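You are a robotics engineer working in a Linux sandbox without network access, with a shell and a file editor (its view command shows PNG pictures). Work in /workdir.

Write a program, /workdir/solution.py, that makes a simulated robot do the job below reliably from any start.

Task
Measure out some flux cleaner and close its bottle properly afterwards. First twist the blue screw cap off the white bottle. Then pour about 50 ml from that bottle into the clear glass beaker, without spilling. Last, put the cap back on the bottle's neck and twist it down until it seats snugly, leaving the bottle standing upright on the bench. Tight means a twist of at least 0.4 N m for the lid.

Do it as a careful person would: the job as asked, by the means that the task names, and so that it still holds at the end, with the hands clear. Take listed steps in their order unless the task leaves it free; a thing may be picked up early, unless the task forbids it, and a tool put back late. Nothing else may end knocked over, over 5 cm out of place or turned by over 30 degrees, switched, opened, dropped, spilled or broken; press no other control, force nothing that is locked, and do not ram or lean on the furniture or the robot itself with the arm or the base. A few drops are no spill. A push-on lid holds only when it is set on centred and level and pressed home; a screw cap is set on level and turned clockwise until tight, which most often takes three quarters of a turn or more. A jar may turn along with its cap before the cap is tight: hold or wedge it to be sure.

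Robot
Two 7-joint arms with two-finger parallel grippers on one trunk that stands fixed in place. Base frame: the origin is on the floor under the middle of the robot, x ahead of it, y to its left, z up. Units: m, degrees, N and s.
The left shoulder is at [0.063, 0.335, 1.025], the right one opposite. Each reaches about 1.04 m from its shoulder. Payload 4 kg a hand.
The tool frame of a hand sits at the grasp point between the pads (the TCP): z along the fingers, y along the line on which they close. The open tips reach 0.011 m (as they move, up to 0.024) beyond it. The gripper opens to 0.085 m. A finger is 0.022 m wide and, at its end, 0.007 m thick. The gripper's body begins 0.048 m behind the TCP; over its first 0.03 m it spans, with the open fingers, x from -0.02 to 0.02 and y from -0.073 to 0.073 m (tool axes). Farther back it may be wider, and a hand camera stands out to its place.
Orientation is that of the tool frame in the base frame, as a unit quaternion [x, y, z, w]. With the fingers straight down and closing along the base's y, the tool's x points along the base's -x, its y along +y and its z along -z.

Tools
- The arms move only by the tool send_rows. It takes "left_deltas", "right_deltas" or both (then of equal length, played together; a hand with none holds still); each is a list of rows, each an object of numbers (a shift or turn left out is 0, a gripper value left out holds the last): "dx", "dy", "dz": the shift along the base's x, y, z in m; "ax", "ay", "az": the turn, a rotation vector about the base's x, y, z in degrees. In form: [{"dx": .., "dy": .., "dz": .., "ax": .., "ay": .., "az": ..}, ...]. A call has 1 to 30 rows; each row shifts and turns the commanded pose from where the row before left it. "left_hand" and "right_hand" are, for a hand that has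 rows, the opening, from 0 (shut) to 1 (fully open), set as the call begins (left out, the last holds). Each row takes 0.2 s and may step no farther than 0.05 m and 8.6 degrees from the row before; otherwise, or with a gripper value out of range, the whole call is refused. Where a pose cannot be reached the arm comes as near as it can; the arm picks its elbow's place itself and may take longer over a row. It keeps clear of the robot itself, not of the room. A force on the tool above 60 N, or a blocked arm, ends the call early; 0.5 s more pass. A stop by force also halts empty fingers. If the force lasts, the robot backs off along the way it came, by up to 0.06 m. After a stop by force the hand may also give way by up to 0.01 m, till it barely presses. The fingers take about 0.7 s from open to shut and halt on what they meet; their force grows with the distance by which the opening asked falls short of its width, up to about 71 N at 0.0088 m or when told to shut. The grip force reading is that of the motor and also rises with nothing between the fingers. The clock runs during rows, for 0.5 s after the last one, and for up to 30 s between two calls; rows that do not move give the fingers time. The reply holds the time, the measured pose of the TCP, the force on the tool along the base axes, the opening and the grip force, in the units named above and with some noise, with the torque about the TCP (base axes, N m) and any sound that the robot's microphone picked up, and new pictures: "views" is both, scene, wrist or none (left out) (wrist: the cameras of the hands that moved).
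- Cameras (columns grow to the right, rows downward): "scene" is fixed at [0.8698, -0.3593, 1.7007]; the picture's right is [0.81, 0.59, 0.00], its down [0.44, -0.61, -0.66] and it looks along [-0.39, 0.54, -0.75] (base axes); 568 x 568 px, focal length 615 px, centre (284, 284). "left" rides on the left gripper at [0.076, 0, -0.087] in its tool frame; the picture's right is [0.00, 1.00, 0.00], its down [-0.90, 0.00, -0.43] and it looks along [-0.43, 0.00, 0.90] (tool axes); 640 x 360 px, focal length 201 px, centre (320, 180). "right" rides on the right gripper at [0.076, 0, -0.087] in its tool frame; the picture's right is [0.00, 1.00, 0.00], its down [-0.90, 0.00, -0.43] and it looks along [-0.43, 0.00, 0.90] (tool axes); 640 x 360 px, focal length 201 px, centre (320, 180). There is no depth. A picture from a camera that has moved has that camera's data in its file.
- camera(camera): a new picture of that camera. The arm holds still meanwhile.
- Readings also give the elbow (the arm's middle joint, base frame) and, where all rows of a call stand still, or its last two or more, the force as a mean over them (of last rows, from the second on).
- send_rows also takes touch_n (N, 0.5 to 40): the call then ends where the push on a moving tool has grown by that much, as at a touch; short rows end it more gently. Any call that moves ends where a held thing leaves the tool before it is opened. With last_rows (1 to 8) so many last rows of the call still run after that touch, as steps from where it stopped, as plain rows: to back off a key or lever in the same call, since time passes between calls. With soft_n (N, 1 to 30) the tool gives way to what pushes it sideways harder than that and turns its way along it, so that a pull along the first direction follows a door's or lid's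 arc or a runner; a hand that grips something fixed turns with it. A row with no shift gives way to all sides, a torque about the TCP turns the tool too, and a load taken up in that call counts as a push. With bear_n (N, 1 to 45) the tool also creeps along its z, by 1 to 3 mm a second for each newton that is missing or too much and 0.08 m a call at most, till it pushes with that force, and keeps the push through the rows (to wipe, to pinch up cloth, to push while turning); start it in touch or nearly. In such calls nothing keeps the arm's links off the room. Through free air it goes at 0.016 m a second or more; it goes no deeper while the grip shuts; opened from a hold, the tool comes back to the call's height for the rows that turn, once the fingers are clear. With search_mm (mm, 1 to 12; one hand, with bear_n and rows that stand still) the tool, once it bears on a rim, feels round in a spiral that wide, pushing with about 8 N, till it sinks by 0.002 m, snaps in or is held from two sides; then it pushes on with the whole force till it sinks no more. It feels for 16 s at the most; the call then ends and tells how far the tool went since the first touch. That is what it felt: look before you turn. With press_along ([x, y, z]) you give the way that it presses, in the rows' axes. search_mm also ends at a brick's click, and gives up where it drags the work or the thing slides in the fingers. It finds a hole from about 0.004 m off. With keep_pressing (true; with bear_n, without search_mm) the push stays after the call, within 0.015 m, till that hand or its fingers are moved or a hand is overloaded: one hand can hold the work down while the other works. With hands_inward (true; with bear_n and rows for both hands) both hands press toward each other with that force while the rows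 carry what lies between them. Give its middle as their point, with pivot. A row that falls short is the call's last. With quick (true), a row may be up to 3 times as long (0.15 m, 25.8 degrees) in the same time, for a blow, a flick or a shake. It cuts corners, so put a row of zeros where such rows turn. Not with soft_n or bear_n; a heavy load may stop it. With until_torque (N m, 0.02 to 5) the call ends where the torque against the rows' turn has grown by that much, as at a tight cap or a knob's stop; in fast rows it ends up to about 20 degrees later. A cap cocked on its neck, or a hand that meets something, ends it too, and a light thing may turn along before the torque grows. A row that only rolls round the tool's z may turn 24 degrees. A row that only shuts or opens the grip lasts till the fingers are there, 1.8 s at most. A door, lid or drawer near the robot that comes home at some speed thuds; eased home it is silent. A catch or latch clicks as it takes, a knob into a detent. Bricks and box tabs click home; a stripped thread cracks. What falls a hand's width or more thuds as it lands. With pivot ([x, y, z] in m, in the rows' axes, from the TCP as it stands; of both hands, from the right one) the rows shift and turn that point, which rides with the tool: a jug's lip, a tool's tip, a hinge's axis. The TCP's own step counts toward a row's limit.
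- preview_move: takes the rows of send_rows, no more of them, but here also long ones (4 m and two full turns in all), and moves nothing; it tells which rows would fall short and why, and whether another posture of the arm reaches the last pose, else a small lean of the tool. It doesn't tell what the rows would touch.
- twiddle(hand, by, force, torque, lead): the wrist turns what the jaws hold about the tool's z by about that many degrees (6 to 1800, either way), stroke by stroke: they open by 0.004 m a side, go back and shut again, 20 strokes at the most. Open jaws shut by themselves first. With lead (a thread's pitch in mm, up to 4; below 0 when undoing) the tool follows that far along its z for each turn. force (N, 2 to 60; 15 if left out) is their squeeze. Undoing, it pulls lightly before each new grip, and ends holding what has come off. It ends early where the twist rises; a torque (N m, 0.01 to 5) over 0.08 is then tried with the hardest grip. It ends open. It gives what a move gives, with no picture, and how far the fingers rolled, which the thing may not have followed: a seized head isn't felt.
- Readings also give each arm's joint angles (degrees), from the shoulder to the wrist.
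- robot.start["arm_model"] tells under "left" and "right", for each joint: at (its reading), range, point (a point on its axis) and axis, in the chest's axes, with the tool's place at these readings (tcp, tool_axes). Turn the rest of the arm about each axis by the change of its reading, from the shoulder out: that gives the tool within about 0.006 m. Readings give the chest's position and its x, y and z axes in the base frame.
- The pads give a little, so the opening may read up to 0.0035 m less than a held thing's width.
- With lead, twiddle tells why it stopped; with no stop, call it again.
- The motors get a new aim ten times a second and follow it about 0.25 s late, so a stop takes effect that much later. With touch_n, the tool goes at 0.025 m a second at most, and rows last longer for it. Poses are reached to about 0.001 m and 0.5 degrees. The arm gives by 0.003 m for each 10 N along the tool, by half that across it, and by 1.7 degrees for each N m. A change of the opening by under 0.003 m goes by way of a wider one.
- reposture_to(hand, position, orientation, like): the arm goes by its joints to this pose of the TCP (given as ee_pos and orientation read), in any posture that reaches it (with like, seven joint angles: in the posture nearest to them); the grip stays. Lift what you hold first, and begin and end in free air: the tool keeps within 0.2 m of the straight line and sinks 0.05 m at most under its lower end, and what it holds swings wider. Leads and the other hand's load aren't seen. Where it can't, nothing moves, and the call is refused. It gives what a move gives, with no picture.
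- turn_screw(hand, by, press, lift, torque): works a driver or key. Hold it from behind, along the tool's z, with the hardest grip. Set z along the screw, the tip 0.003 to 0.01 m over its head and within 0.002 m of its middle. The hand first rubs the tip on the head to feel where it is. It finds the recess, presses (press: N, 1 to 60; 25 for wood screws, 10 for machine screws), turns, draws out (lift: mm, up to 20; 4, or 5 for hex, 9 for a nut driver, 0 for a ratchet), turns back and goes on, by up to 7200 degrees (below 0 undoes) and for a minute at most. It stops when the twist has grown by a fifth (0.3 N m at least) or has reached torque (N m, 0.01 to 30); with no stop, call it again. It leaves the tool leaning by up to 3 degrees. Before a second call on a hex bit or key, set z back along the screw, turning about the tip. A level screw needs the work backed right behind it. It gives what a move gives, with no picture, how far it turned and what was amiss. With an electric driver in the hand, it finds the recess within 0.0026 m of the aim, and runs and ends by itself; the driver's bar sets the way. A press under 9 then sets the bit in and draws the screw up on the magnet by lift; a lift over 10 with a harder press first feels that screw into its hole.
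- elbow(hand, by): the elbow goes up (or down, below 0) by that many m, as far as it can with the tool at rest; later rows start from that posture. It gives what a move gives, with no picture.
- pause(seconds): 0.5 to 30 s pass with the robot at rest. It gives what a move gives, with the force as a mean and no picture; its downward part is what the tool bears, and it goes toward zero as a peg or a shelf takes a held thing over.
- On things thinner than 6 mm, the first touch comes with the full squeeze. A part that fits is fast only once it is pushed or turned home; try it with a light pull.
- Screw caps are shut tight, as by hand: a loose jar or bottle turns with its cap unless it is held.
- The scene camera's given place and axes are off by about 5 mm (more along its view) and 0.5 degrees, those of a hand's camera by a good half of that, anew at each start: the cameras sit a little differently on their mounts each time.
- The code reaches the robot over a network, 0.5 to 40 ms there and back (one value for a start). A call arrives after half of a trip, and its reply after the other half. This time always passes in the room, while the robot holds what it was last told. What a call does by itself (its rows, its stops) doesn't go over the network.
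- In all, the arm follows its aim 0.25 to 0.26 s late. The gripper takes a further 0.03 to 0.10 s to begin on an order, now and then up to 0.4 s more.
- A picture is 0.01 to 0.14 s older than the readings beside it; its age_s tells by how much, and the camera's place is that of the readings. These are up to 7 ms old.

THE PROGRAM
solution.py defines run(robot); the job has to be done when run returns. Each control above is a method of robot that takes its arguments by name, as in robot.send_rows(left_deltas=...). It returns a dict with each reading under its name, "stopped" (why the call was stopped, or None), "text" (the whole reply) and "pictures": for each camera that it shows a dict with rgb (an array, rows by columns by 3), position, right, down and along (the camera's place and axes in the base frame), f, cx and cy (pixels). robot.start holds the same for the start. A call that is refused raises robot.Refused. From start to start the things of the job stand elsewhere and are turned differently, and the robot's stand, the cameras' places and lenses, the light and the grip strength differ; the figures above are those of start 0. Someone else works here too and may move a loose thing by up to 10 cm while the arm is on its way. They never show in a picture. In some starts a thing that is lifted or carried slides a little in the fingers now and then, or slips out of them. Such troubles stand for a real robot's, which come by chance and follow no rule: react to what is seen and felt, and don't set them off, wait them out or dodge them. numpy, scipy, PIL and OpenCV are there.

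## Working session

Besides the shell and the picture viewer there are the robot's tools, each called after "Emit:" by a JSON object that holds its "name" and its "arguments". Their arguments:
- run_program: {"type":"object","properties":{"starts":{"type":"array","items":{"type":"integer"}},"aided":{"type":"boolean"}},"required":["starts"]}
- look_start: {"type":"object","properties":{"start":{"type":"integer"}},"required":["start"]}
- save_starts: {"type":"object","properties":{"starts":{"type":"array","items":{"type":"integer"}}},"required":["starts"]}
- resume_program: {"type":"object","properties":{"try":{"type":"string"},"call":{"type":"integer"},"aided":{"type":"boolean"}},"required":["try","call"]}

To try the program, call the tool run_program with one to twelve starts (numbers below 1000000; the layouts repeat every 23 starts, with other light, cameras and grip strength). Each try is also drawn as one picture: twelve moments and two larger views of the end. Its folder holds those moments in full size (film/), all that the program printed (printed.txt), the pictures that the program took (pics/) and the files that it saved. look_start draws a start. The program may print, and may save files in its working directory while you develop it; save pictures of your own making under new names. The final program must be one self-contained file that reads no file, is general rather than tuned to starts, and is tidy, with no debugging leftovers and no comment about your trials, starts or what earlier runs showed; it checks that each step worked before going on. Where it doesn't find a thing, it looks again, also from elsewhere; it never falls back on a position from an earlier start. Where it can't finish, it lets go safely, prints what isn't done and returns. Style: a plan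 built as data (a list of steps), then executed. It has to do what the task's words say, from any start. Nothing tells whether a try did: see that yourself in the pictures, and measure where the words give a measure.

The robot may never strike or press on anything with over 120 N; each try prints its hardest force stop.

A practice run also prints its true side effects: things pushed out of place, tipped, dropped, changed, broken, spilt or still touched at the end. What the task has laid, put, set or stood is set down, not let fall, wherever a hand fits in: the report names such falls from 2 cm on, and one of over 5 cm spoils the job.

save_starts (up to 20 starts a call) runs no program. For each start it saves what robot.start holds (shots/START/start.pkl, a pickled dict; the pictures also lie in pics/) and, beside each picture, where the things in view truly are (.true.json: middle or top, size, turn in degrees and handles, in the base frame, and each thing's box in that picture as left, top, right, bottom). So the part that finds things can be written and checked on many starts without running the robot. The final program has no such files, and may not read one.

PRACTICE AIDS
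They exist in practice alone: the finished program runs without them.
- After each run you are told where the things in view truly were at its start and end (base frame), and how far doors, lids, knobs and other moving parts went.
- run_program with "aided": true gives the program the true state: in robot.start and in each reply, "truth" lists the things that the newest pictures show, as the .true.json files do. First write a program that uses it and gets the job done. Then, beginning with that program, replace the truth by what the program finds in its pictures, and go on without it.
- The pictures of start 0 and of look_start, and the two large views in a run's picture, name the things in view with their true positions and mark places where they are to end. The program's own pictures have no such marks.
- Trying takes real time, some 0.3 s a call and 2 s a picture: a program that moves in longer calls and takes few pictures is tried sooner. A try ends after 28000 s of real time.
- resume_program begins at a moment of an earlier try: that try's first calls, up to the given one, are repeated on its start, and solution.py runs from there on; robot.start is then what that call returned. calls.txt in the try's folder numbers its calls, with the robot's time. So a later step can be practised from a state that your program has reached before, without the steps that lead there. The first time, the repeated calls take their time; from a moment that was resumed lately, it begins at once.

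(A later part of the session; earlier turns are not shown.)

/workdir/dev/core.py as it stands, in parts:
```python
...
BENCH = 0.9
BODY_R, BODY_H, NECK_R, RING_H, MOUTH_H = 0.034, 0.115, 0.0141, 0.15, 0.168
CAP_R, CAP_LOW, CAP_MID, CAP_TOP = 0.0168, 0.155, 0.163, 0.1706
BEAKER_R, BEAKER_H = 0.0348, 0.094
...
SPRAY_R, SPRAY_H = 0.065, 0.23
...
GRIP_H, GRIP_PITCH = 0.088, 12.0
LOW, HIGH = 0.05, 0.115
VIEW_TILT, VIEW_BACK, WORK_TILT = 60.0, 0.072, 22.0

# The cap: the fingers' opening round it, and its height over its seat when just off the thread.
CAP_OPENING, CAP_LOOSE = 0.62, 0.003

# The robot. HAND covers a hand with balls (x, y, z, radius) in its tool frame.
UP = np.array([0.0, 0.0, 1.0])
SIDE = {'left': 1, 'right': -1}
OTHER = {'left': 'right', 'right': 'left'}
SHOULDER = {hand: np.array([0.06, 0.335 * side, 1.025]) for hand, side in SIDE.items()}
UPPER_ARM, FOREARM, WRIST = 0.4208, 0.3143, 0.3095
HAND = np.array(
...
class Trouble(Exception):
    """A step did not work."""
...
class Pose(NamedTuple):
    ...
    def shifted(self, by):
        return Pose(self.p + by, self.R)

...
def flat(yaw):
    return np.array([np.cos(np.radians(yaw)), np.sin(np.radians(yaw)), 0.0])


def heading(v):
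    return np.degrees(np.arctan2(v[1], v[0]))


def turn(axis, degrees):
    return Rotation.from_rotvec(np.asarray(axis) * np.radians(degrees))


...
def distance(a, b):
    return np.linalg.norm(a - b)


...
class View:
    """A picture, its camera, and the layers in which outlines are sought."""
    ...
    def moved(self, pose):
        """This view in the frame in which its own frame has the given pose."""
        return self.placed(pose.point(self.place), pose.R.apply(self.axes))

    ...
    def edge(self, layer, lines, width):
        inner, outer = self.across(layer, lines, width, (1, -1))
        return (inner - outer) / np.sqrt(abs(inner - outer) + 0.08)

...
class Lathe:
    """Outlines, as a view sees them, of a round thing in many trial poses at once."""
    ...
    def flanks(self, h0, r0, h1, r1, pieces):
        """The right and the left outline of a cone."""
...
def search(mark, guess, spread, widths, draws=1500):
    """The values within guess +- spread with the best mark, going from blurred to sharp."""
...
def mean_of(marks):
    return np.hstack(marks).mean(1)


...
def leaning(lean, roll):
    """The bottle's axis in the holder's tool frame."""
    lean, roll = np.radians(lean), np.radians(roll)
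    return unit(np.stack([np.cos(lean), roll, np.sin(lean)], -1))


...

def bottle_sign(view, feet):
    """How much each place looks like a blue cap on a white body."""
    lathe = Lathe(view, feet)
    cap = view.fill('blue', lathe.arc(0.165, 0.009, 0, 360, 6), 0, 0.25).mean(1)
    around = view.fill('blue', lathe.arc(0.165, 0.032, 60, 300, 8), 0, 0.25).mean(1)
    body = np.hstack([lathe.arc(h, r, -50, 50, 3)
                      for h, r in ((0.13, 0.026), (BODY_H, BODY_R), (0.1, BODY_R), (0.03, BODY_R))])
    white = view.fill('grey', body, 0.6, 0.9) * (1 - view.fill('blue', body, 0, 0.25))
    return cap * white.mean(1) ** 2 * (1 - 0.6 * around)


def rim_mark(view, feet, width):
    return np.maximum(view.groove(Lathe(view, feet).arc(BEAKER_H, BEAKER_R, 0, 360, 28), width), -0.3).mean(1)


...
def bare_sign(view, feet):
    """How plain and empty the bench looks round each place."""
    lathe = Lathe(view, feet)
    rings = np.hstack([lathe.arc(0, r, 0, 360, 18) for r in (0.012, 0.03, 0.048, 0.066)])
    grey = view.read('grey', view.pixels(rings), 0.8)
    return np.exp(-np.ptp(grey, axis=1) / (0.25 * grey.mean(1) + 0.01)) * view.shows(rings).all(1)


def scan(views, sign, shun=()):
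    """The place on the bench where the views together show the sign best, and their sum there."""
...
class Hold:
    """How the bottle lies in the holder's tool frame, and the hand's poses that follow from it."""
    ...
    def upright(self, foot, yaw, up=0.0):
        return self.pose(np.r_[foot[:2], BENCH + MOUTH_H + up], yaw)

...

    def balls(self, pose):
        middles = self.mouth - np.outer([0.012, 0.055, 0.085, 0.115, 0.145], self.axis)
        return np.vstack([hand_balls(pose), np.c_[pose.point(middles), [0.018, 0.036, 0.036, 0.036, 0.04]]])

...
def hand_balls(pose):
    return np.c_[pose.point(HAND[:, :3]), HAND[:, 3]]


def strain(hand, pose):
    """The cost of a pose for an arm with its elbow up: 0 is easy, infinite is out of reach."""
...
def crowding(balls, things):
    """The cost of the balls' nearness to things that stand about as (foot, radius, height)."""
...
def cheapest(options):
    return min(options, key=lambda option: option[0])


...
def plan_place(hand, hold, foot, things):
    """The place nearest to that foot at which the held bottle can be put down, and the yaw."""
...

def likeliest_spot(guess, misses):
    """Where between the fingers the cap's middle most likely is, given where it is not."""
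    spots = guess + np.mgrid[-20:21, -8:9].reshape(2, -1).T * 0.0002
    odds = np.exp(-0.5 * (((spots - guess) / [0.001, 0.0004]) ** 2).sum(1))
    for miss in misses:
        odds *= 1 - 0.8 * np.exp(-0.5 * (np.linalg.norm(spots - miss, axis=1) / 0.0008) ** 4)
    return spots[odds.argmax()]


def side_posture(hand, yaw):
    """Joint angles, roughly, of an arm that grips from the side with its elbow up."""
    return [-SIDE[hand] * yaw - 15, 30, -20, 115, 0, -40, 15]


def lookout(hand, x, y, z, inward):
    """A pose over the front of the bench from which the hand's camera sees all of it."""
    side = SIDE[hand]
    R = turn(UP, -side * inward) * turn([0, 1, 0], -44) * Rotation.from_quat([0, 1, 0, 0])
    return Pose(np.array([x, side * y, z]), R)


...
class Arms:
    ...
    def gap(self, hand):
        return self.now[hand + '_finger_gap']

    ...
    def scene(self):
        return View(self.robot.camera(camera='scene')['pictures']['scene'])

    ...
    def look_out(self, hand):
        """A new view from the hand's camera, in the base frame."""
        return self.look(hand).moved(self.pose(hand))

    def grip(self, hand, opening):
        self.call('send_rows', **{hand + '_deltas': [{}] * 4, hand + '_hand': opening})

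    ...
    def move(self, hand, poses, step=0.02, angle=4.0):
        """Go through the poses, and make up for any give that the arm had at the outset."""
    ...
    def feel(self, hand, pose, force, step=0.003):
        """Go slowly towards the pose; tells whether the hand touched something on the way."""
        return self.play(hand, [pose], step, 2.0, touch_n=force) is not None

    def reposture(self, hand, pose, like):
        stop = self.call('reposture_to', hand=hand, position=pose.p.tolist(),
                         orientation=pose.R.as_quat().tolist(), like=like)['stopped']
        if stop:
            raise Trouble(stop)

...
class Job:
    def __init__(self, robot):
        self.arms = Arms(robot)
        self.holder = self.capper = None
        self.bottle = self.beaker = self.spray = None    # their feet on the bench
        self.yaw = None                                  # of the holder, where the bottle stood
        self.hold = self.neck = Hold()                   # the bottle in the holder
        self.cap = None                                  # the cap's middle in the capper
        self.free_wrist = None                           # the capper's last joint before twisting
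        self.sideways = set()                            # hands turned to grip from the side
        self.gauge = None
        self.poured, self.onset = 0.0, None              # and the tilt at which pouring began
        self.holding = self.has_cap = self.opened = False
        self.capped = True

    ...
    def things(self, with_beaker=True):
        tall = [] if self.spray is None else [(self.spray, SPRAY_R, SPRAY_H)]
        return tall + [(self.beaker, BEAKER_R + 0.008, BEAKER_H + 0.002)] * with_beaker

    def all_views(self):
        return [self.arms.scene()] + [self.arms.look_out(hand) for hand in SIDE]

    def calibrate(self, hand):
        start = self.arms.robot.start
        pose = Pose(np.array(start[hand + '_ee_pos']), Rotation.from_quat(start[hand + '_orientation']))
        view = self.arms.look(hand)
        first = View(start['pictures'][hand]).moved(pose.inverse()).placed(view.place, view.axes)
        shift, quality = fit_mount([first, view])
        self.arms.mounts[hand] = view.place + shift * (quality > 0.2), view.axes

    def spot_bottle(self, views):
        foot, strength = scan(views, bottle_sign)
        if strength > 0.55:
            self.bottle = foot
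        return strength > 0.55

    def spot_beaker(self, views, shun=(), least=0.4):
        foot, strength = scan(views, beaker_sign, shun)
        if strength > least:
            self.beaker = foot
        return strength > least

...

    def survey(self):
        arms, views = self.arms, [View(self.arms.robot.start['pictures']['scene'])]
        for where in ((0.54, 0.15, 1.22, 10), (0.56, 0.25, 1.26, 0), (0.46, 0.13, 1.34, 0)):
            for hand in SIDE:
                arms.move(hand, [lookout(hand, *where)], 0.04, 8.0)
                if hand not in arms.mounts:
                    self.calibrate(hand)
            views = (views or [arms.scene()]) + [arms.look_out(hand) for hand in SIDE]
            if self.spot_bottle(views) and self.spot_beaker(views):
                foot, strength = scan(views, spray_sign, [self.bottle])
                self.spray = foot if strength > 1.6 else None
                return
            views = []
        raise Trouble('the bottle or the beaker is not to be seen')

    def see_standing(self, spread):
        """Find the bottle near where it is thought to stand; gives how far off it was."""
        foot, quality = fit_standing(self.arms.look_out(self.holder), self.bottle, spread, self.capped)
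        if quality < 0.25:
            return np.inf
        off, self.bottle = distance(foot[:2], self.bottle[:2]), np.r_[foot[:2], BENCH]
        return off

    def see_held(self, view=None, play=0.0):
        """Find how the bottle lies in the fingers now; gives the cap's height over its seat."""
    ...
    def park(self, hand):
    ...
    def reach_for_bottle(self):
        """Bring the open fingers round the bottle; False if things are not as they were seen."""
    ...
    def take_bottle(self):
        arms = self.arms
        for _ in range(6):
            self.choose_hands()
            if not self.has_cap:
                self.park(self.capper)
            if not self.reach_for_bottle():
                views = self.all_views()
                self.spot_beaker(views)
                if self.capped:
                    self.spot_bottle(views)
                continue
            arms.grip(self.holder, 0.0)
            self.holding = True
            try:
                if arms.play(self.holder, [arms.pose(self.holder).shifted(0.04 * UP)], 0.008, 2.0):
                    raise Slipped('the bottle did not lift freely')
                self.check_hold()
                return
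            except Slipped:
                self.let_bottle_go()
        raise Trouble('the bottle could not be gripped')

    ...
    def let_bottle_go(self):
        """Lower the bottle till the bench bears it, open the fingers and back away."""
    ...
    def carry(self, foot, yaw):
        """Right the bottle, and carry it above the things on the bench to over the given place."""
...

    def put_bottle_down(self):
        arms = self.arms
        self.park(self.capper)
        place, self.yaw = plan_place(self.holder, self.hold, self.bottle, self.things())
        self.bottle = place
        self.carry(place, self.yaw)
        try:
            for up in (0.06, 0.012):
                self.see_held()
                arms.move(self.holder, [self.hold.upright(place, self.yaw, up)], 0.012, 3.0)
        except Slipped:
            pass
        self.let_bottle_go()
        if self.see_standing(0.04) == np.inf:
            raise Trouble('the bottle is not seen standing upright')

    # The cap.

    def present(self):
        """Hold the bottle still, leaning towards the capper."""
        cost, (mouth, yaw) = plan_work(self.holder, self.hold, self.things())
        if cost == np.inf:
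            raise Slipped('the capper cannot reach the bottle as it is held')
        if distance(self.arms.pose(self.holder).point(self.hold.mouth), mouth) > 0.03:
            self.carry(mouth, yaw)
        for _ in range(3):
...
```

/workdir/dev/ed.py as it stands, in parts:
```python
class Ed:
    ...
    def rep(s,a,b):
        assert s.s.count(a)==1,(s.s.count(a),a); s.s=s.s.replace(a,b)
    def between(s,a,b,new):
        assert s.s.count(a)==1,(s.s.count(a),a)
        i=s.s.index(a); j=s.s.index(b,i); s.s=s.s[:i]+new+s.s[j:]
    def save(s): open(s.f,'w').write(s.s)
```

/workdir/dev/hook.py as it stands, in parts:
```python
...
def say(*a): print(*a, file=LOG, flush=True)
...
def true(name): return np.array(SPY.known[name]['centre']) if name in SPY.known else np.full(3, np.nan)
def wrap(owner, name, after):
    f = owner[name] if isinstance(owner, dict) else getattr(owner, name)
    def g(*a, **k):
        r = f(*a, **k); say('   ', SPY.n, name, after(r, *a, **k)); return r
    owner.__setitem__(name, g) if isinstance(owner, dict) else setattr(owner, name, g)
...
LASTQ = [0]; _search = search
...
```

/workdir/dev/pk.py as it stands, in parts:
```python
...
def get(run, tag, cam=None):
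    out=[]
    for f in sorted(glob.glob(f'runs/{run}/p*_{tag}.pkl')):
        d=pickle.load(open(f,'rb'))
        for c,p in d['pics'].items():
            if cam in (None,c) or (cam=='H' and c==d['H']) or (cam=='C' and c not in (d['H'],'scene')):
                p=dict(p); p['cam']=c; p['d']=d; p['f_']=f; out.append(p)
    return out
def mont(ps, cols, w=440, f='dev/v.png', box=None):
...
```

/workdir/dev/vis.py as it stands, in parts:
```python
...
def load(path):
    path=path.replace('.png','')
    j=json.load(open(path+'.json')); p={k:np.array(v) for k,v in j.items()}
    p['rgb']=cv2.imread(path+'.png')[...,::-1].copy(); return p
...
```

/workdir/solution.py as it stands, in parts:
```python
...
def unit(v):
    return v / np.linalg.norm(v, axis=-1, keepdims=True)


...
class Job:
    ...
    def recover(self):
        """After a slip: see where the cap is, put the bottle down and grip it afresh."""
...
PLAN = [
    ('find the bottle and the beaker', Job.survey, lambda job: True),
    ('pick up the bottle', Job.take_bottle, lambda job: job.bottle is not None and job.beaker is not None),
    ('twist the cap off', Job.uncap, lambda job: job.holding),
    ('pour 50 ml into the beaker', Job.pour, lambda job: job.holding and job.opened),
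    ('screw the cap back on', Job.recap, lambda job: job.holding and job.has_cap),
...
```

```bash
cd /workdir && cat dev/pk.py dev/ed.py dev/show.py; sed -n 1,60p dev/t33.py; du -sh runs; df -h . | tail -1
```

```text
import pickle, glob, sys, numpy as np, cv2
def get(run, tag, cam=None):
    out=[]
    for f in sorted(glob.glob(f'runs/{run}/p*_{tag}.pkl')):
        d=pickle.load(open(f,'rb'))
        for c,p in d['pics'].items():
            if cam in (None,c) or (cam=='H' and c==d['H']) or (cam=='C' and c not in (d['H'],'scene')):
                p=dict(p); p['cam']=c; p['d']=d; p['f_']=f; out.append(p)
    return out
def mont(ps, cols, w=440, f='dev/v.png', box=None):
    ims=[]
    for p in ps:
        im=p['rgb'] if box is None else p['rgb'][box[1]:box[3],box[0]:box[2]]
        s=w/im.shape[1]; im=cv2.resize(im,None,fx=s,fy=s,interpolation=cv2.INTER_AREA if s<1 else cv2.INTER_CUBIC)
        cv2.putText(im,p['f_'][9:-4].replace('start',''),(3,14),0,0.5,(255,255,0),1); ims.append(im)
    h=min(i.shape[0] for i in ims); ims=[i[:h,:w] for i in ims]
    while len(ims)%cols: ims.append(np.zeros_like(ims[0]))
    cv2.imwrite(f,np.vstack([np.hstack(ims[i:i+cols]) for i in range(0,len(ims),cols)])[...,::-1])
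class Ed:
    def __init__(s,f): s.f=f; s.s=open(f).read()
    def rep(s,a,b):
        assert s.s.count(a)==1,(s.s.count(a),a); s.s=s.s.replace(a,b)
    def between(s,a,b,new):
        assert s.s.count(a)==1,(s.s.count(a),a)
        i=s.s.index(a); j=s.s.index(b,i); s.s=s.s[:i]+new+s.s[j:]
    def save(s): open(s.f,'w').write(s.s)
import sys; sys.path.insert(0,'dev')
from pk import *
import core
from core import *
def tview(p):
    d=p['d']; v=View(p); return v.placed(*d['mounts'][p['cam']])
def tpose(p,h=None):
    d=p['d']; h=h or p['cam']; return Pose(np.array(d['now'][h+'_ee_pos']), Rotation.from_quat(d['now'][h+'_orientation']))
def truth(p,name):
    t=next((t for t in p['d']['truth'] or [] if t['name']==name),None); return t
def draw(p, v, lines, s=3, col=(255,0,0), im=None):
    if im is None: im=cv2.resize(np.ascontiguousarray(p['rgb']),None,fx=s,fy=s,interpolation=cv2.INTER_CUBIC)
    for l in lines:
        for q in v.pixels(l.reshape(-1,3)): cv2.circle(im,tuple(int(round((c+0.5)*s-0.5)) for c in q),1,col,-1)
    return im
import sys,glob,json; sys.path.insert(0,'dev')
from core import *
import pickle
L={}
for f in glob.glob('runs/0[012]*_start*/p0*.pkl'):
    k=int(f.split('start')[1].split('/')[0])
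    if int(f.split('/')[-1][1:4])>13 or len(L.get(k,{}))==3: continue
    for t in pickle.load(open(f,'rb')).get('truth') or []:
        if t['name'] in('flux cleaner bottle','lab beaker','flux cleaner spray bottle'): L.setdefault(k,{}).setdefault(t['name'],np.r_[t['centre'][:2],BENCH])
pickle.dump(L,open('dev/layouts.pkl','wb'))
rng=np.random.default_rng(0)
slid=Hold(np.array([0.060,0,-0.040]),-23)
for k in sorted(L):
    b0,k0,s0=(L[k].get(n) for n in('flux cleaner bottle','lab beaker','flux cleaner spray bottle')); out=[]
    for dx in (0,0.012):
        b,kk=b0+[dx,0,0],k0+[dx,0,0]; tall=[] if s0 is None else [(s0+[-0.035,-0.012,0],SPRAY_R,SPRAY_H)]; th=tall+[(kk,BEAKER_R+0.008,BEAKER_H+0.002)]
        c={h:plan_grasp(h,Hold(),b,th)[0]+plan_pour(h,Hold(),kk,tall)[0]+plan_work(h,Hold(),th)[0] for h in SIDE}
        h=min(c,key=c.get)
        try: sh=distance(plan_place(h,slid,b0,th)[0],b0)
        except Trouble: sh=np.inf
        out.append(f"{h[0]} {c[h]:.1f}/{c[OTHER[h]]:.1f} grasp {plan_grasp(h,Hold(),b,th)[0]:.1f} slid: pour {plan_pour(h,slid,kk,tall)[0]:.1f} work {plan_work(h,slid,th)[0]:.1f} shift {sh:.3f}")
    print(k,' | '.join(out),flush=True)
1.9G	runs
/dev/vda        252G  3.5G   78G   5% /
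```

```bash
cd /workdir && cut -c1-230 runs/008_start1/printed.txt | head -30; echo ----; grep -hE "IN HAND|TROUBLE" runs/01[4-9]*/log.txt runs/02*/log.txt | grep -c . ; for f in runs/01[4-9]*/log.txt runs/02*/log.txt; do echo "$f: $(grep -E 'IN HAND|TROUBLE' $f | awk '{ if ($1=="!!!") printf "[T%s] ", $3; else printf "%s:%s:%s ", $1,$3,$5}' | cut -c1-260)"; done
```

```text
1 0.0  start   
2 1.2  send_rows   
3 2.5  send_rows   
left (0.0, np.float64(-28.063528871586822)) (0.0, (np.float64(-22.356891329294296), 1)) (np.float64(0.6875462769048054), (array([ 0.72      , -0.3       ,  1.11850351]), np.float64(-58.89404124771148), 22))
right (0.0, np.float64(25.44994567495194)) (0.0, (np.float64(19.829257113339768), -1)) (np.float64(0.6875462769048054), (array([0.72      , 0.3       , 1.11850351]), np.float64(58.89404124771148), -22))
6 4.5 survey send_rows   
7 12.4 survey reposture_to   
[12.0, 22.9, -19.7, 122.3, -5.5, -42.7, 11.2]
9 14.1 stand send_rows   
11 16.1 pre send_rows   
13 18.0 at send_rows  flux in hand [-3.1 -0.8  0.6] tilt 0 gap 0.0652;  
15 20.0 gripped send_rows  flux in hand [-47.2   4.   13.5] tilt 11 gap 0.0604;  
16 28.5 gripped pause  flux in hand [-48.3   4.7  13.7] tilt 11 gap 0.0604;  
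weight [0.07, -0.03, -2.52]
17 30.1 carry send_rows  flux in hand [-47.4   3.7  13.5] tilt 11 gap 0.0604;  
18 33.6 carry send_rows  flux in hand [-48.1   4.3  13.2] tilt 11 gap 0.0601;  
19 35.8 carry send_rows  flux in hand [-47.8   4.5  13.7] tilt 10 gap 0.0601;  
lid-mouth [-0.04575982 -0.01127546  0.01155121]
21 38.7 work send_rows  flux in hand [-47.8   4.9  13.8] tilt 10 gap 0.0601;  
[2.2, 35.5, 20.1, 36.3, -26.5, 92.7, 128.5]
24 40.7 hover send_rows  flux in hand [-48.1   4.5  13. ] tilt 10 gap 0.0601;  
27 43.4 oncap twiddle  flux in hand [-48.1   4.6  13. ] tilt 10 gap 0.0601; lid in hand [-1.1 11.6 58. ] tilt 10 gap 0.0003; the jaws are shut, and hold nothing ['fingers rolled: 0.0', 'strokes: 0']
[4.3, 36.4, 19.3, 44.9, -25.6, 83.2, 130.0]
30 44.9 off send_rows  flux in hand [-48.    4.7  13. ] tilt 10 gap 0.0601; lid in hand [-0.5 11.2 89.1] tilt 10 gap 0.0003;  
33 47.2 lifted send_rows  flux in hand [-48.    4.8  13. ] tilt 10 gap 0.0601; lid in hand [ 79.1 121.4 161.5] tilt 10 gap 0.0003;  
36 49.4 away send_rows  flux in hand [-48.9   4.4  13.2] tilt 12 gap 0.0596; lid in hand [ 79.3 124.6 106.4] tilt 12 gap 0.0003;  
37 52.1 topour send_rows  flux MOVED [ 0.199  0.099 -0.119]; lid in hand [-16.6 221.  358.1] tilt 90 gap 0.0003; stopped in row 11 (left hand): the held thing left the tool; the commanded pose is now the measured one ['heard: thud
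STOP stopped in row 11 (left hand): the held thing left the tool; the commanded pose is now the measured one
39 58.1 near send_rows  flux in hand [ 11.9 -80.6 260.2] tilt 90 gap 0.0; lid in hand [-57.3 354.7 413.4] tilt 90 gap 0.0003;  
[2.4, 61.5, -43.1, 82.1, 2.9, -37.0, -25.7]
----
160
runs/014_start0/log.txt: 22:take_bottle:flux 23:take_bottle:flux [T25] 41:take_bottle:flux 46:present/carry:flux 60:take_cap_off/twist:lid 70:go_to_beaker/carry:flux 131:present/carry:lid 136:recap/bring_capper:lid 
runs/014_start10/log.txt: 26:take_bottle:flux 43:take_cap_off/twist:lid 46:take_cap_off/lift_capper:lid 57:pour/go_to_beaker:flux 88:dose/dose:flux 137:recap/set_cap_on:lid 151:recap/set_cap_on:lid 177:take_cap_off/twist:lid 180:take_cap_off/lift_capper:lid [T224] 
runs/014_start5/log.txt: 22:take_bottle:flux 38:take_cap_off/twist:lid 
runs/014_start7/log.txt: 22:take_bottle:flux 27:present/carry:flux 40:take_cap_off/twist:lid [T95] 96:present/carry:flux 
runs/014_start8/log.txt: 23:take_bottle:flux 41:take_cap_off/twist:lid 
runs/014_start9/log.txt: 22:take_bottle:flux 27:present/carry:flux 40:take_cap_off/twist:lid 43:take_cap_off/lift_capper:lid 51:go_to_beaker/carry:flux 89:pour/view_beaker:flux 
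runs/015_start10/log.txt: 26:take_bottle:flux 33:present/carry:flux 48:take_cap_off/twist:lid 65:go_to_beaker/view_beaker:flux 74:pour/dose:flux 94:present/carry:flux 
runs/015_start11/log.txt: 23:take_bottle:flux 40:take_cap_off/twist:lid 43:take_cap_off/lift_capper:lid 52:go_to_beaker/carry:flux 55:pour/go_to_beaker:flux 95:present/carry:flux 96:present/carry:flux 105:recap/bring_capper:lid 
runs/015_start12/log.txt: 24:take_bottle:flux 40:take_cap_off/twist:lid 43:take_cap_off/lift_capper:lid 44:take_cap_off/lift_capper:lid 53:pour/go_to_beaker:flux 60:pour/dose:flux 84:present/carry:flux 
runs/015_start13/log.txt: 23:take_bottle:flux 43:take_cap_off/twist:lid 
runs/016_start14/log.txt: 26:take_bottle:flux 43:take_cap_off/twist:lid 
runs/016_start15/log.txt: 22:take_bottle:flux 38:take_cap_off/twist:lid 68:pour/view_beaker:flux 73:pour/dose:flux 
runs/016_start16/log.txt: 23:take_bottle:flux 29:present/carry:flux 42:take_cap_off/twist:lid 52:go_to_beaker/carry:flux 93:recap/present:flux 96:recap/bring_capper:lid 108:recap/set_cap_on:lid 148:recap/set_cap_on:lid 151:recap/set_cap_on:lid [T235] 
runs/016_start17/log.txt: 23:take_bottle:flux 39:take_cap_off/twist:lid 88:recap/bring_capper:lid 114:put_bottle_down/carry:flux 
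runs/019_start16/log.txt: 24:take_bottle:flux 25:take_bottle:flux [T27] 45:take_bottle:flux 64:take_cap_off/twist:lid 77:pour/go_to_beaker:flux 105:pour/view_beaker:flux 120:present/carry:flux 121:present/carry:flux [T162] 
runs/019_start18/log.txt: 23:take_bottle:flux 41:take_cap_off/twist:lid 
runs/019_start19/log.txt: 27:take_bottle:flux 43:take_cap_off/twist:lid 49:uncap/park:lid 122:recap/set_cap_on:lid 159:put_bottle_down/carry:flux 
runs/019_start20/log.txt: 23:take_bottle:flux 41:take_cap_off/twist:lid 74:pour/dose:flux 83:present/carry:flux 
runs/019_start21/log.txt: 22:take_bottle:flux 27:present/carry:flux 41:take_cap_off/twist:lid 48:uncap/park:lid 49:go_to_beaker/carry:flux 51:go_to_beaker/carry:flux 68:pour/view_beaker:flux [T88] 115:recover/take_bottle:flux 124:recap/bring_capper:flux 136:tighten/twist:flux 
runs/019_start22/log.txt: 26:take_bottle:flux 44:take_cap_off/twist:lid 54:go_to_beaker/carry:flux 88:present/carry:flux 141:put_bottle_down/carry:flux 
runs/020_start1/log.txt: 36:take_bottle:flux 41:present/carry:flux 54:take_cap_off/twist:lid 64:go_to_beaker/carry:flux 92:pour/view_beaker:flux 147:put_bottle_down/carry:flux 
runs/020_start16/log.txt: [T12] [T12] [T12] [T12] [T12] 
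runs/020_start2/log.txt: 38:take_bottle:flux 39:take_bottle:flux [T41] 63:take_bottle:flux 69:present/carry:flux 85:take_cap_off/twist:lid 109:go_to_beaker/carry:flux 142:pour/dose:flux 177:recap/set_cap_on:lid 193:tighten/twist:lid 216:take_cap_off/twist:lid 
runs/020_start3/log.txt: 35:take_bottle:flux 51:take_cap_off/twist:lid 58:uncap/park:lid 60:go_to_beaker/carry:flux 64:pour/go_to_beaker:flux 
runs/021_start25/log.txt: 29:take_bottle:flux 46:take_cap_off/twist:lid 
runs/021_start31/log.txt: 27:take_bottle:flux 31:present/carry:flux [T31] [T37] [T41] [T41] [T41] [T41] 
runs/021_start33/log.txt: 30:take_bottle:flux 50:take_cap_off/twist:lid 
runs/021_start39/log.txt: 27:take_bottle:flux 44:take_cap_off/twist:lid 54:go_to_beaker/carry:flux 55:pour/go_to_beaker:flux 63:pour/dose:flux 76:pour/dose:flux 79:pour/dose:flux 
```

```bash
cd /workdir && ls shots | head -3; python - <<'E'
import pickle,glob,numpy as np
f=sorted(glob.glob('shots/*/start.pkl'))[0]
s=pickle.load(open(f,'rb'))
m=s['arm_model']['left']
print(type(m), m.keys() if isinstance(m,dict) else len(m))
for k,v in (m.items() if isinstance(m,dict) else enumerate(m)): print(k,v)
E
for r in 014_start0 019_start16 020_start2; do grep -E "take_bottle|TROUBLE|fit_standing" runs/$r/log.txt | head -12 | cut -c1-170; echo; done; ls dev/*.py | tr '\n' ' '
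```

```text
0
1
10
<class 'dict'> dict_keys(['at', 'range', 'point', 'axis', 'slides', 'tcp', 'tool_axes'])
at [28.06, 2.26, -2.43, 74.83, 0.09, 102.91, 149.53]
range [[-175.0, 175.0], [-126.0, 126.0], [-175.0, 175.0], [2.0, 145.0], [-175.0, 175.0], [-117.0, 117.0], [-175.0, 175.0]]
point [[0.06, 0.33, -0.1284], [0.0625, 0.3347, 0.0], [0.0728, 0.3365, 0.2102], [0.0769, 0.3271, 0.4204], [0.2488, 0.2186, 0.467], [0.3377, 0.1661, 0.4907], [0.3376, 0.1659, 0.3232]]
axis [[0.0, 0.0, -1.0], [0.4703, 0.8825, 0.0], [0.0348, -0.0185, 0.9992], [0.5073, 0.8618, -0.0017], [0.8402, -0.4942, 0.2234], [0.507, 0.862, -0.0001], [0.0, -0.0001, -1.0]]
slides [False, False, False, False, False, False, False]
tcp [0.3376, 0.1659, 0.1812]
tool_axes [[-1.0, -0.0001, 0.0], [-0.0001, 1.0, -0.0001], [0.0, -0.0001, -1.0]]
    14 fit_standing err [1.88 0.84] q 0.38
    17 fit_standing err [-0.69 -0.07] q 0.44
    20 fit_standing err [-1.43 -0.44] q 0.42
22 34.4 take_bottle send_rows  flux IN HAND [-3.8  0.4  0.1] tilt 0;  
23 36.6 take_bottle send_rows  flux IN HAND [-33.5  -0.3   6.1] tilt 0;  
!!! TROUBLE 25 Slipped ('the bottle has slid too far in the fingers',) ['take_bottle', 'check_hold'] [13.2, 40.2, -8.4, 104.6, -14.7, -44.1, 13.9] [14.9, -14.0, 6.0, 92.9
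26 40.5 take_bottle/let_bottle_go pause  force [0.07, -0.02, -2.53]  
27 42.2 take_bottle/let_bottle_go send_rows  stopped in row 6 (left hand): the force on the tool changed by as much as was asked; the commanded pose now lies on the row's
28 44.7 take_bottle/let_bottle_go pause  force [0.59, 0.53, -0.13]  
    33 fit_standing err [ 2.76 -0.22] q 0.39
    36 fit_standing err [ 0.36 -0.16] q 0.46
    39 fit_standing err [-0.81 -0.35] q 0.42

    15 fit_standing err [-0.16  1.05] q 0.36
    18 fit_standing err [-1.39 -0.79] q 0.32
    22 fit_standing err [-1.15 -0.65] q 0.38
24 39.8 take_bottle send_rows  flux IN HAND [-3.2  0.2 -0. ] tilt 0;  
25 41.8 take_bottle send_rows  flux IN HAND [-34.5   0.2   6.6] tilt 0;  
!!! TROUBLE 27 Slipped ('the bottle has slid too far in the fingers',) ['take_bottle', 'check_hold'] [17.5, -13.8, 7.3, 92.9, 24.9, 63.0, 146.2] [5.1, 74.5, -46.6, 36.5, 
28 45.7 take_bottle/let_bottle_go pause  force [0.1, -0.09, -2.55]  
29 47.2 take_bottle/let_bottle_go send_rows  stopped in row 5 (right hand): the force on the tool changed by as much as was asked; the commanded pose now lies on the row'
30 49.7 take_bottle/let_bottle_go pause  force [0.2, -0.16, -0.16]  
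    36 fit_standing err [0.62 0.96] q 0.36
    39 fit_standing err [-0.03 -0.17] q 0.29
    43 fit_standing err [-0.69 -0.7 ] q 0.37

    16 fit_standing err [82.86  9.1 ] q 0.06
    24 fit_standing err [0.4  0.22] q 0.34
    32 fit_standing err [ 2.19 -0.2 ] q 0.31
    36 fit_standing err [ 0.59 -0.15] q 0.36
38 56.6 take_bottle send_rows  flux IN HAND [-4.4  0.8 -2.8] tilt 0;  
39 58.4 take_bottle send_rows  flux IN HAND [-33.9   0.    4.8] tilt 0;  
!!! TROUBLE 41 Slipped ('the bottle has slid too far in the fingers',) ['take_bottle', 'check_hold'] [4.4, 39.6, -16.2, 108.7, -4.4, -45.8, 12.7] [16.1, -13.9, 6.8, 92.9,
42 62.4 take_bottle/let_bottle_go pause  force [-0.19, -0.21, -2.46]  
43 63.9 take_bottle/let_bottle_go send_rows  stopped in row 5 (left hand): the force on the tool changed by as much as was asked; the commanded pose now lies on the row's
44 66.4 take_bottle/let_bottle_go pause  force [0.24, -0.06, -0.44]  
    49 fit_standing err [1.22 0.  ] q 0.34
    58 fit_standing err [ 2.45 -0.28] q 0.32

dev/core.py dev/core0.py dev/core1.py dev/core2.py dev/core3.py dev/crop.py dev/ds.py dev/e1.py dev/e2.py dev/e3.py dev/e4.py dev/e5.py dev/ed.py dev/eng.py dev/fault.py dev/gs.py dev/hook.py dev/kin.py dev/lib0.py dev/mont.py dev/pk.py dev/show.py dev/survey.py dev/sw.py dev/t1.py dev/t10.py dev/t11.py dev/t12.py dev/t13.py dev/t14.py dev/t2.py dev/t20.py dev/t21.py dev/t22.py dev/t23.py dev/t24.py dev/t25.py dev/t26.py dev/t27.py dev/t28.py dev/t29.py dev/t3.py dev/t30.py dev/t31.py dev/t32.py dev/t33.py dev/t4.py dev/t5.py dev/t6.py dev/t7.py dev/t8.py dev/t9.py dev/vis.py 
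```

```bash
cd /workdir && python - <<'E'
import sys; sys.path.insert(0,'dev')
from pk import *
ps=get('021_start31','*see_held')+get('021_start31','put_bottle_down-see_standing')
mont(ps,2,560)
E
```

```text
(no output)
```

View /workdir/dev/v.png

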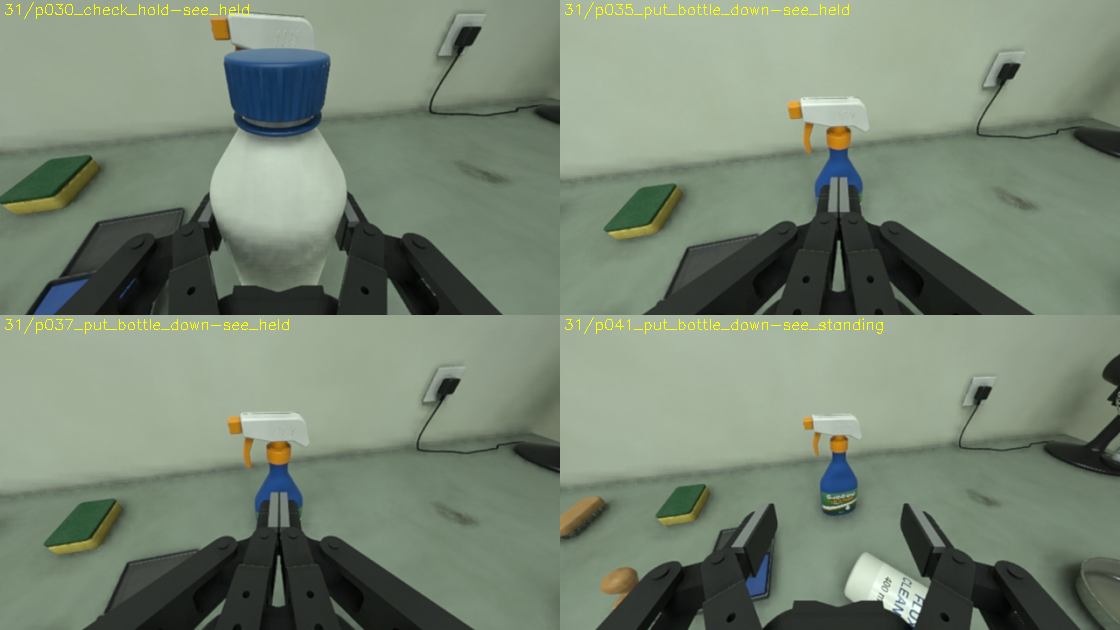

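```bash
cd /workdir && cat > dev/t40.py <<'E'
import sys; sys.path.insert(0,'dev')
from core import *
import pickle
L=pickle.load(open('dev/layouts.pkl','rb'))
def lying(hold, foot, yaw, roll):
    R = turn(flat(yaw), roll) * turn(flat(yaw + 90), 90) * hold.pose(np.zeros(3), yaw).R
    return Pose(foot + MOUTH_H*flat(yaw) - R.apply(hold.mouth), R)
def mk(lean,h=0.098): return Hold(leaning(lean,0)*(MOUTH_H-h)+0.004*UP, lean)
h=mk(-12); p=lying(h,np.array([0.7,0,0.934]),30,0); print(p.R.apply(h.axis), p.R.apply(UP), p.p)
res=[]
for k in sorted(L):
    b0,k0,s0=(L[k].get(n) for n in('flux cleaner bottle','lab beaker','flux cleaner spray bottle'))
    tall=[] if s0 is None else [(s0+[-0.02,0,0],SPRAY_R,SPRAY_H)]; th=tall+[(k0,BEAKER_R+0.008,BEAKER_H+0.002)]
    row=''
    for yaw in range(0,360,30):
        foot=b0+0.034*flat(yaw)+BODY_R*UP
        best={}
        for hand in SIDE:
            for lean in (-40,-30,-20,-10,0,10,20,30):
                hold=mk(lean)
                for roll in (-24,-16,-8,0,8,16,24):
                    pose=lying(hold,foot,yaw,roll); over=pose.shifted(pose.R.apply(-0.09*UP))
                    c=max(strain(hand,pose),strain(hand,over))
                    if c<np.inf: c+=crowding([hand_balls(pose),hand_balls(over)],th)
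                    best[lean>0]=min(best.get(lean>0,np.inf),c)
        row+='1' if best[False]<np.inf else '2' if best[True]<np.inf else '.'
    print(k,b0[:2].round(2),row,flush=True); res.append(row)
s=''.join(res); print({c:round(s.count(c)/len(s),2) for c in '12.'})
E
python dev/t40.py
```

```text
[8.66025404e-01 5.00000000e-01 1.22029790e-16] [-0.18005681 -0.10395585 -0.9781476 ] [0.78559072 0.04941582 0.93791259]
0 [0.78 0.13] 2211111.....
1 [ 0.72 -0.02] 221111111112
2 [0.76 0.13] 221111111122
3 [ 0.76 -0.09] 222111111112
4 [0.63 0.27] 211111111121
5 [0.65 0.01] 211111111111
6 [0.81 0.09] ...11111....
7 [0.73 0.2 ] 2.111111112.
8 [0.89 0.23] ....11111...
9 [0.84 0.09] ...1111111..
10 [ 0.84 -0.06] ....111111..
11 [ 0.85 -0.07] ...1111112..
12 [0.7  0.19] 221111111112
13 [0.78 0.06] .2111111112.
14 [0.77 0.11] .211111111..
15 [0.64 0.15] 211111111112
16 [0.98 0.02] .......11...
17 [0.81 0.23] .22111111222
18 [0.81 0.11] .2211111....
19 [0.86 0.18] ..21111112..
20 [0.85 0.34] ..211111112.
21 [0.8  0.11] .2211111122.
22 [0.64 0.01] 21...1111111
{'1': 0.59, '2': 0.16, '.': 0.25}
```

```bash
cd /workdir && cp dev/core.py dev/core4.py && cat dev/fault.py | head -30 && cat dev/mk.sh && cat > dev/e6.py <<'E'
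import sys; sys.path.insert(0,'dev')
from ed import Ed
e=Ed('dev/core.py')
e.rep('''VIEW_TILT, VIEW_BACK, WORK_TILT = 60.0, 0.072, 22.0
''','''VIEW_TILT, VIEW_BACK, WORK_TILT = 60.0, 0.072, 22.0

# Grips (height, lean) on a fallen bottle: with the first kind it can be stood up, with the second only moved.
STANDING_GRIPS = [(0.098, lean) for lean in (-40, -30, -20, -10, 0)]
MOVING_GRIPS = [(0.06, 12), (0.06, 25), (0.025, 42), (0.022, 56)]
''')
e.rep('''UPPER_ARM, FOREARM, WRIST''' + ''' = 0.4208''','''LOOKOUTS = [(0.54, 0.15, 1.22, 10), (0.56, 0.25, 1.26, 0), (0.46, 0.13, 1.34, 0)]
UPPER_ARM, FOREARM, WRIST = 0.4208''')
e.rep('''    return np.array([np.cos(np.radians(yaw)), np.sin(np.radians(yaw)), 0.0])
''','''    return np.stack([np.cos(np.radians(yaw)), np.sin(np.radians(yaw)), np.zeros_like(yaw)], -1)
''')
e.rep('''def bottle_sign(view, feet):
    """How much each place looks like a blue cap on a white body."""
    lathe = Lathe(view, feet)
''','''def bottle_sign(view, feet, axes=UP):
    """How much each place looks like a blue cap on a white body."""
    lathe = Lathe(view, feet, axes)
''')
e.rep('''def rim_mark(view, feet, width):''','''def fit_lying(views, mouth, yaw, spread, swing):
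    """The mouth and the heading of the bottle that lies on the bench, and the views' sign there."""
    def placed(trial):
        axes = flat(trial[:, 2])
        return np.insert(trial[:, :2], 2, BENCH + BODY_R, axis=1) - MOUTH_H * axes, axes

    def outline(view, trial, width):
        lathe = Lathe(view, *placed(trial))
        body = lathe.flanks(0.008, BODY_R, BODY_H, BODY_R, 8) + lathe.flanks(0.122, 0.0309, 0.143, 0.017, 6)
        return mean_of([view.edge('grey', side, width) for side in body]
                       + [view.edge('blue', side, width) for side in lathe.flanks(0.1565, CAP_R, 0.169, CAP_R, 5)])

    rough, strength = search(lambda trial, _: sum(bottle_sign(view, *placed(trial)) for view in views),
                             [*mouth[:2], yaw], [spread, spread, swing], (2, 1), 30000)
    best, _ = search(lambda trial, width: sum(outline(view, trial, width) for view in views),
                     rough, [0.015, 0.015, 20], (5, 3, 1.5))
    return np.r_[best[:2], BENCH + BODY_R], best[2], strength


def rim_mark(view, feet, width):''')
e.rep('''    def balls(self, pose):''','''    def lying(self, mouth, yaw, roll):
        """The hand over a bottle that lies with its neck towards yaw, rolled about it."""
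        R = turn(flat(yaw), roll) * turn(flat(yaw + 90), 90) * self.pose(mouth, yaw).R
        return Pose(mouth - R.apply(self.mouth), R)

    def balls(self, pose):''')
e.rep('''def likeliest_spot(guess, misses):''','''def drawn_back(pose):
    return pose.shifted(pose.R.apply(-0.07 * UP) + 0.04 * UP)


def swung_up(hand, pose):
    """The pose with the whole arm raised about its shoulder and drawn in a little."""
    yaw = heading(pose.p - SHOULDER[hand])
    swing = turn(flat(yaw - 90), 25)
    return Pose(SHOULDER[hand] + swing.apply(pose.p - SHOULDER[hand]) - 0.1 * flat(yaw), swing * pose.R)


def plan_lying(hand, hold, mouth, yaw, things):
    """The cost and the roll of the best way down to a lying bottle."""
    def option(roll):
        at = hold.lying(mouth, yaw, roll)
        cost = max(strain(hand, at), strain(hand, drawn_back(at))) + (roll / 16) ** 2
        if cost < np.inf:
            cost += crowding([hand_balls(at), hand_balls(drawn_back(at))], things)
        return cost, roll
    return cheapest(option(roll) for roll in range(-24, 25, 8))


def plan_rescue(mouth, yaw, things, grips):
    """The cost, the hand, the hold and the roll with which a lying bottle is best gripped."""
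    def option(hand, height, lean):
        hold = Hold(leaning(lean, 0.0) * (MOUTH_H - height) + 0.005 * UP, lean)
        cost, roll = plan_lying(hand, hold, mouth, yaw, things)
        return cost + ((lean + GRIP_PITCH) / 20) ** 2, (hand, hold, roll)
    return cheapest(option(hand, *grip) for hand in SIDE for grip in grips)


def likeliest_spot(guess, misses):''')
e.rep('''def lookout(hand, x, y, z, inward):''','''def top_posture(hand, pose):
    """Joint angles, roughly, of an arm that grips from above with its elbow up."""
    yaw = heading(pose.p - SHOULDER[hand])
    camera = heading(turn(UP, -yaw).apply(pose.R.apply([1, 0, 0])))
    return [-SIDE[hand] * yaw, 30, 0, 70, 0, 30, -SIDE[hand] * camera]


def lookout(hand, x, y, z, inward):''')
e.between('''    def survey(self):''','''    def see_standing(self, spread):''','''    def go_to_lookout(self, where):
        for hand in SIDE:
            if hand in self.repostured:
                self.park(hand)
            self.arms.move(hand, [lookout(hand, *where)], 0.04, 8.0)
            if hand not in self.arms.mounts:
                self.calibrate(hand)

    def survey(self):
        arms, views = self.arms, [View(self.arms.robot.start['pictures']['scene'])]
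        for where in LOOKOUTS:
            self.go_to_lookout(where)
            views = (views or [arms.scene()]) + [arms.look_out(hand) for hand in SIDE]
            if self.spot_bottle(views) and self.spot_beaker(views):
                foot, strength = scan(views, spray_sign, [self.bottle])
                self.spray = foot if strength > 1.6 else None
                return
            views = []
        raise Trouble('the bottle or the beaker is not to be seen')

    def find_bottle_again(self):
        """Look over the bench for the capped bottle, and stand it up if it has fallen over."""
        for where in 2 * LOOKOUTS:
            self.go_to_lookout(where)
            views = self.all_views()
            self.spot_beaker(views, least=0.8)
            foot, standing = scan(views, bottle_sign)
            mouth, yaw, lying = fit_lying(views, self.bottle, 0, 0.4, 200)
            if standing > max(lying, 0.55):
                self.bottle = foot
                return
            if lying > 0.7:
                self.rescue(mouth, yaw, views)
        raise Trouble('the bottle is not seen standing upright')

''')
e.rep('''            if not self.reach_for_bottle():
                views = self.all_views()
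                self.spot_beaker(views)
                if self.capped:
                    self.spot_bottle(views)
                continue
''','''            if not self.reach_for_bottle():
                if self.capped:
                    self.find_bottle_again()
                else:
                    self.spot_beaker(self.all_views(), least=0.8)
                continue
''')
e.between('''    def put_bottle_down(self):''','''    # The cap.
''','''    def carry_home(self):
        """Carry the bottle to over the free place nearest to where it stood."""
        self.bottle, self.yaw = plan_place(self.holder, self.hold, self.bottle, self.things())
        self.carry(self.bottle, self.yaw)

    def put_bottle_down(self):
        self.park(self.capper)
        try:
            if self.arms.gap(self.holder) > 0.01:
                self.carry_home()
                for up in (0.06, 0.012):
                    self.see_held()
                    self.arms.move(self.holder, [self.hold.upright(self.bottle, self.yaw, up)], 0.012, 3.0)
        except Slipped:
            pass
        self.let_bottle_go()
        if self.see_standing(0.04) == np.inf:
            if not self.capped:
                raise Trouble('the open bottle is not seen standing upright')
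            self.find_bottle_again()

    # A bottle that has fallen over.

    def rescue(self, mouth, yaw, views):
        """Pick the lying bottle up; stand it up, or else lay it where that can be done."""
        for grips in (STANDING_GRIPS, MOVING_GRIPS):
            cost, (hand, hold, roll) = plan_rescue(mouth, yaw, self.things(), grips)
            if cost < np.inf:
                break
        else:
            raise Trouble('the fallen bottle is out of reach')
        self.holder, self.capper, self.hold = hand, OTHER[hand], hold
        self.park(self.capper)
        new_place = None if grips is STANDING_GRIPS else self.plan_laying(mouth, yaw, views)
        if self.grip_lying(mouth, yaw, roll):
            if new_place is None:
                self.stand_up()
            else:
                self.lay_down(new_place)

    def grip_lying(self, mouth, yaw, roll):
        """Grip the lying bottle from above and lift it; tells whether it came along."""
        arms, hand, at = self.arms, self.holder, self.hold.lying(mouth, yaw, roll)
        arms.reposture(hand, swung_up(hand, at), top_posture(hand, at))
        self.repostured.add(hand)
        arms.move(hand, [drawn_back(at)])
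        mouth, yaw, strength = fit_lying([arms.look_out(hand)], mouth, yaw, 0.02, 15)
        if strength > 0.2:
            at = self.hold.lying(mouth, yaw, roll)
            arms.move(hand, [drawn_back(at), at.shifted(at.R.apply(-0.05 * UP))], 0.008)
            arms.feel(hand, at, 6.0)
            if distance(arms.pose(hand).p, at.p) < 0.008:
                arms.grip(hand, 0.0)
                self.holding = arms.gap(hand) > 0.06
            if not self.holding:
                arms.grip(hand, 1.0)
        arms.move(hand, [drawn_back(at), swung_up(hand, at)], 0.012)
        return self.holding

    def stand_up(self):
        """Turn the bottle upright in the air and set it down by feel."""
        arms, hand = self.arms, self.holder
        place = arms.pose(hand).p
        yaw = heading(place - SHOULDER[hand])
        arms.reposture(hand, self.hold.upright(place, yaw, 0.25), side_posture(hand, yaw))
        self.carry_home()
        self.let_bottle_go()

    def plan_laying(self, mouth, yaw, views):
        """The holder's pose that lays the bottle on bare bench, where it can be stood up from."""
        nearest = min(self.bottle[0], self.beaker[0])
        middles = np.array([(x, y, BENCH) for x in nearest + np.arange(0, 0.12, 0.04)
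                            for y in mouth[1] + np.arange(-0.24, 0.25, 0.04)])
        options = []
        for side in (-1, 1):
            ends = [middles + way * 0.04 * flat(90) for way in (-1, 1)]
            bare = np.min([np.max([bare_sign(view, end) for view in views], 0) for end in ends], 0)
            for middle, plain in zip(middles, bare):
                for new_yaw in side * np.array([75, 105]):
                    new_mouth = middle + BODY_R * UP + MOUTH_H / 2 * flat(new_yaw)
                    cost, roll = plan_lying(self.holder, self.hold, new_mouth, new_yaw, self.things())
                    if cost < np.inf:
                        at = self.hold.lying(new_mouth, new_yaw, roll)
                        cost += (plan_rescue(new_mouth, new_yaw, self.things(), STANDING_GRIPS[1:4:2])[0]
                                 + crowding([self.hold.balls(at)], self.things()) + 30 * (1 - plain))
                        options.append((cost, at))
        cost, at = cheapest(options + [(np.inf, None)])
        if cost == np.inf:
            raise Trouble('the fallen bottle cannot be brought within reach')
        return at

    def lay_down(self, at):
        arms, hand = self.arms, self.holder
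        arms.move(hand, [swung_up(hand, at), drawn_back(at)])
        arms.feel(hand, at.shifted(0.02 * UP), 3.0)
        arms.feel(hand, at.shifted(-0.02 * UP), 3.0)
        arms.grip(hand, 1.0)
        self.holding = False
        arms.move(hand, [drawn_back(arms.pose(hand)), swung_up(hand, at)], 0.012)

''')
e.s=e.s.replace('self.sideways','self.repostured')
e.rep("self.repostured = set()                            # hands turned to grip from the side","self.repostured = set()                          # arms that have left their first posture")
e.save()
E
python dev/e6.py && python -c "
import sys; sys.path.insert(0,'dev'); import core"
```

```text
# ---- fault injection: false beliefs
_survey = Job.survey
FR = np.random.default_rng(int(abs(time.time()) % 1000))
def survey(j):
    _survey(j); d = FR.choice([0.045, 0.09]); a = FR.uniform(0, 360)
    j.bottle = j.bottle + d * flat(a); say('FAULT bottle', d, a)
PLAN[0] = (PLAN[0][0], survey, PLAN[0][2])
_uncap = Job.uncap
def uncap(j):
    _uncap(j); d = FR.choice([0.045, 0.09]); a = FR.uniform(0, 360)
    j.beaker = j.beaker + d * flat(a); say('FAULT beaker', d, a)
PLAN[2] = (PLAN[2][0], uncap, PLAN[2][2])
_measure = Job.measure
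def measure(j, *a):
    _measure(j, *a)
    if not hasattr(j, 'faulted'): j.faulted = 1; a = FR.uniform(0, 360); j.beaker = j.beaker + 0.02 * flat(a); say('FAULT beaker2', a)
Job.measure = measure
cd /workdir && cat dev/core.py dev/hook.py > solution.py && python -c "import solution" && rm -f log.txt
```

```bash
cd /workdir && cat > dev/fault2.py <<'E'

# ---- fault injection: the bottle is let fall
def drop(j):
    a = j.arms; h = j.holder
    FR = np.random.default_rng(int(np.asarray(a.robot.start['pictures']['scene']['rgb']).sum())); yaw = FR.uniform(0, 360)
    p = a.pose(h).shifted(0.085 * UP); a.move(h, [p])
    try: a.move(h, [Pose(p.p, turn(flat(yaw + 90), 20) * p.R)])
    except Trouble: pass
    a.grip(h, 1.0); a.move(h, [p]); a.grip(h, 0.0); say('FAULT drop', yaw)
    j.recover(); say('RECOVERED', j.holding); j.put_bottle_down()
PLAN[2:] = [('drop', drop, lambda j: j.holding), PLAN[-1]]
E
cat >> dev/hook.py <<'E'
def lying_err(r, views, *a):
    c, l = true('flux cleaner bottle'), true('lid'); ax = unit(l - c)
    return f"mouth {r[0][:2] * 1000} yaw {r[1]:.1f} strength {r[2]:.2f} q {LASTQ[0]:.2f} err {(r[0] - c - 0.084 * flat(r[1]))[:2] * 1000} yaw err {(r[1] - heading(ax) + 180) % 360 - 180:.1f} z {c[2]}"
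wrap(G, 'fit_lying', lying_err)
wrap(Job, 'grip_lying', lambda r, j, m, y, roll: f"{r} {j.holder} lean {j.hold.lean} roll {roll} {j.arms.now[j.holder + '_joint angles']}")
wrap(Job, 'plan_laying', lambda r, j, *a: f"{r.p} yaw {heading(r.R.apply(j.hold.axis)):.0f}")
wrap(Arms, 'reposture', lambda r, a, h, p, like: f"{h} like {np.round(like)} got {a.now[h + '_joint angles']}")
E
sh dev/mk.sh && cat dev/fault2.py >> solution.py
```

```text
(no output)
```

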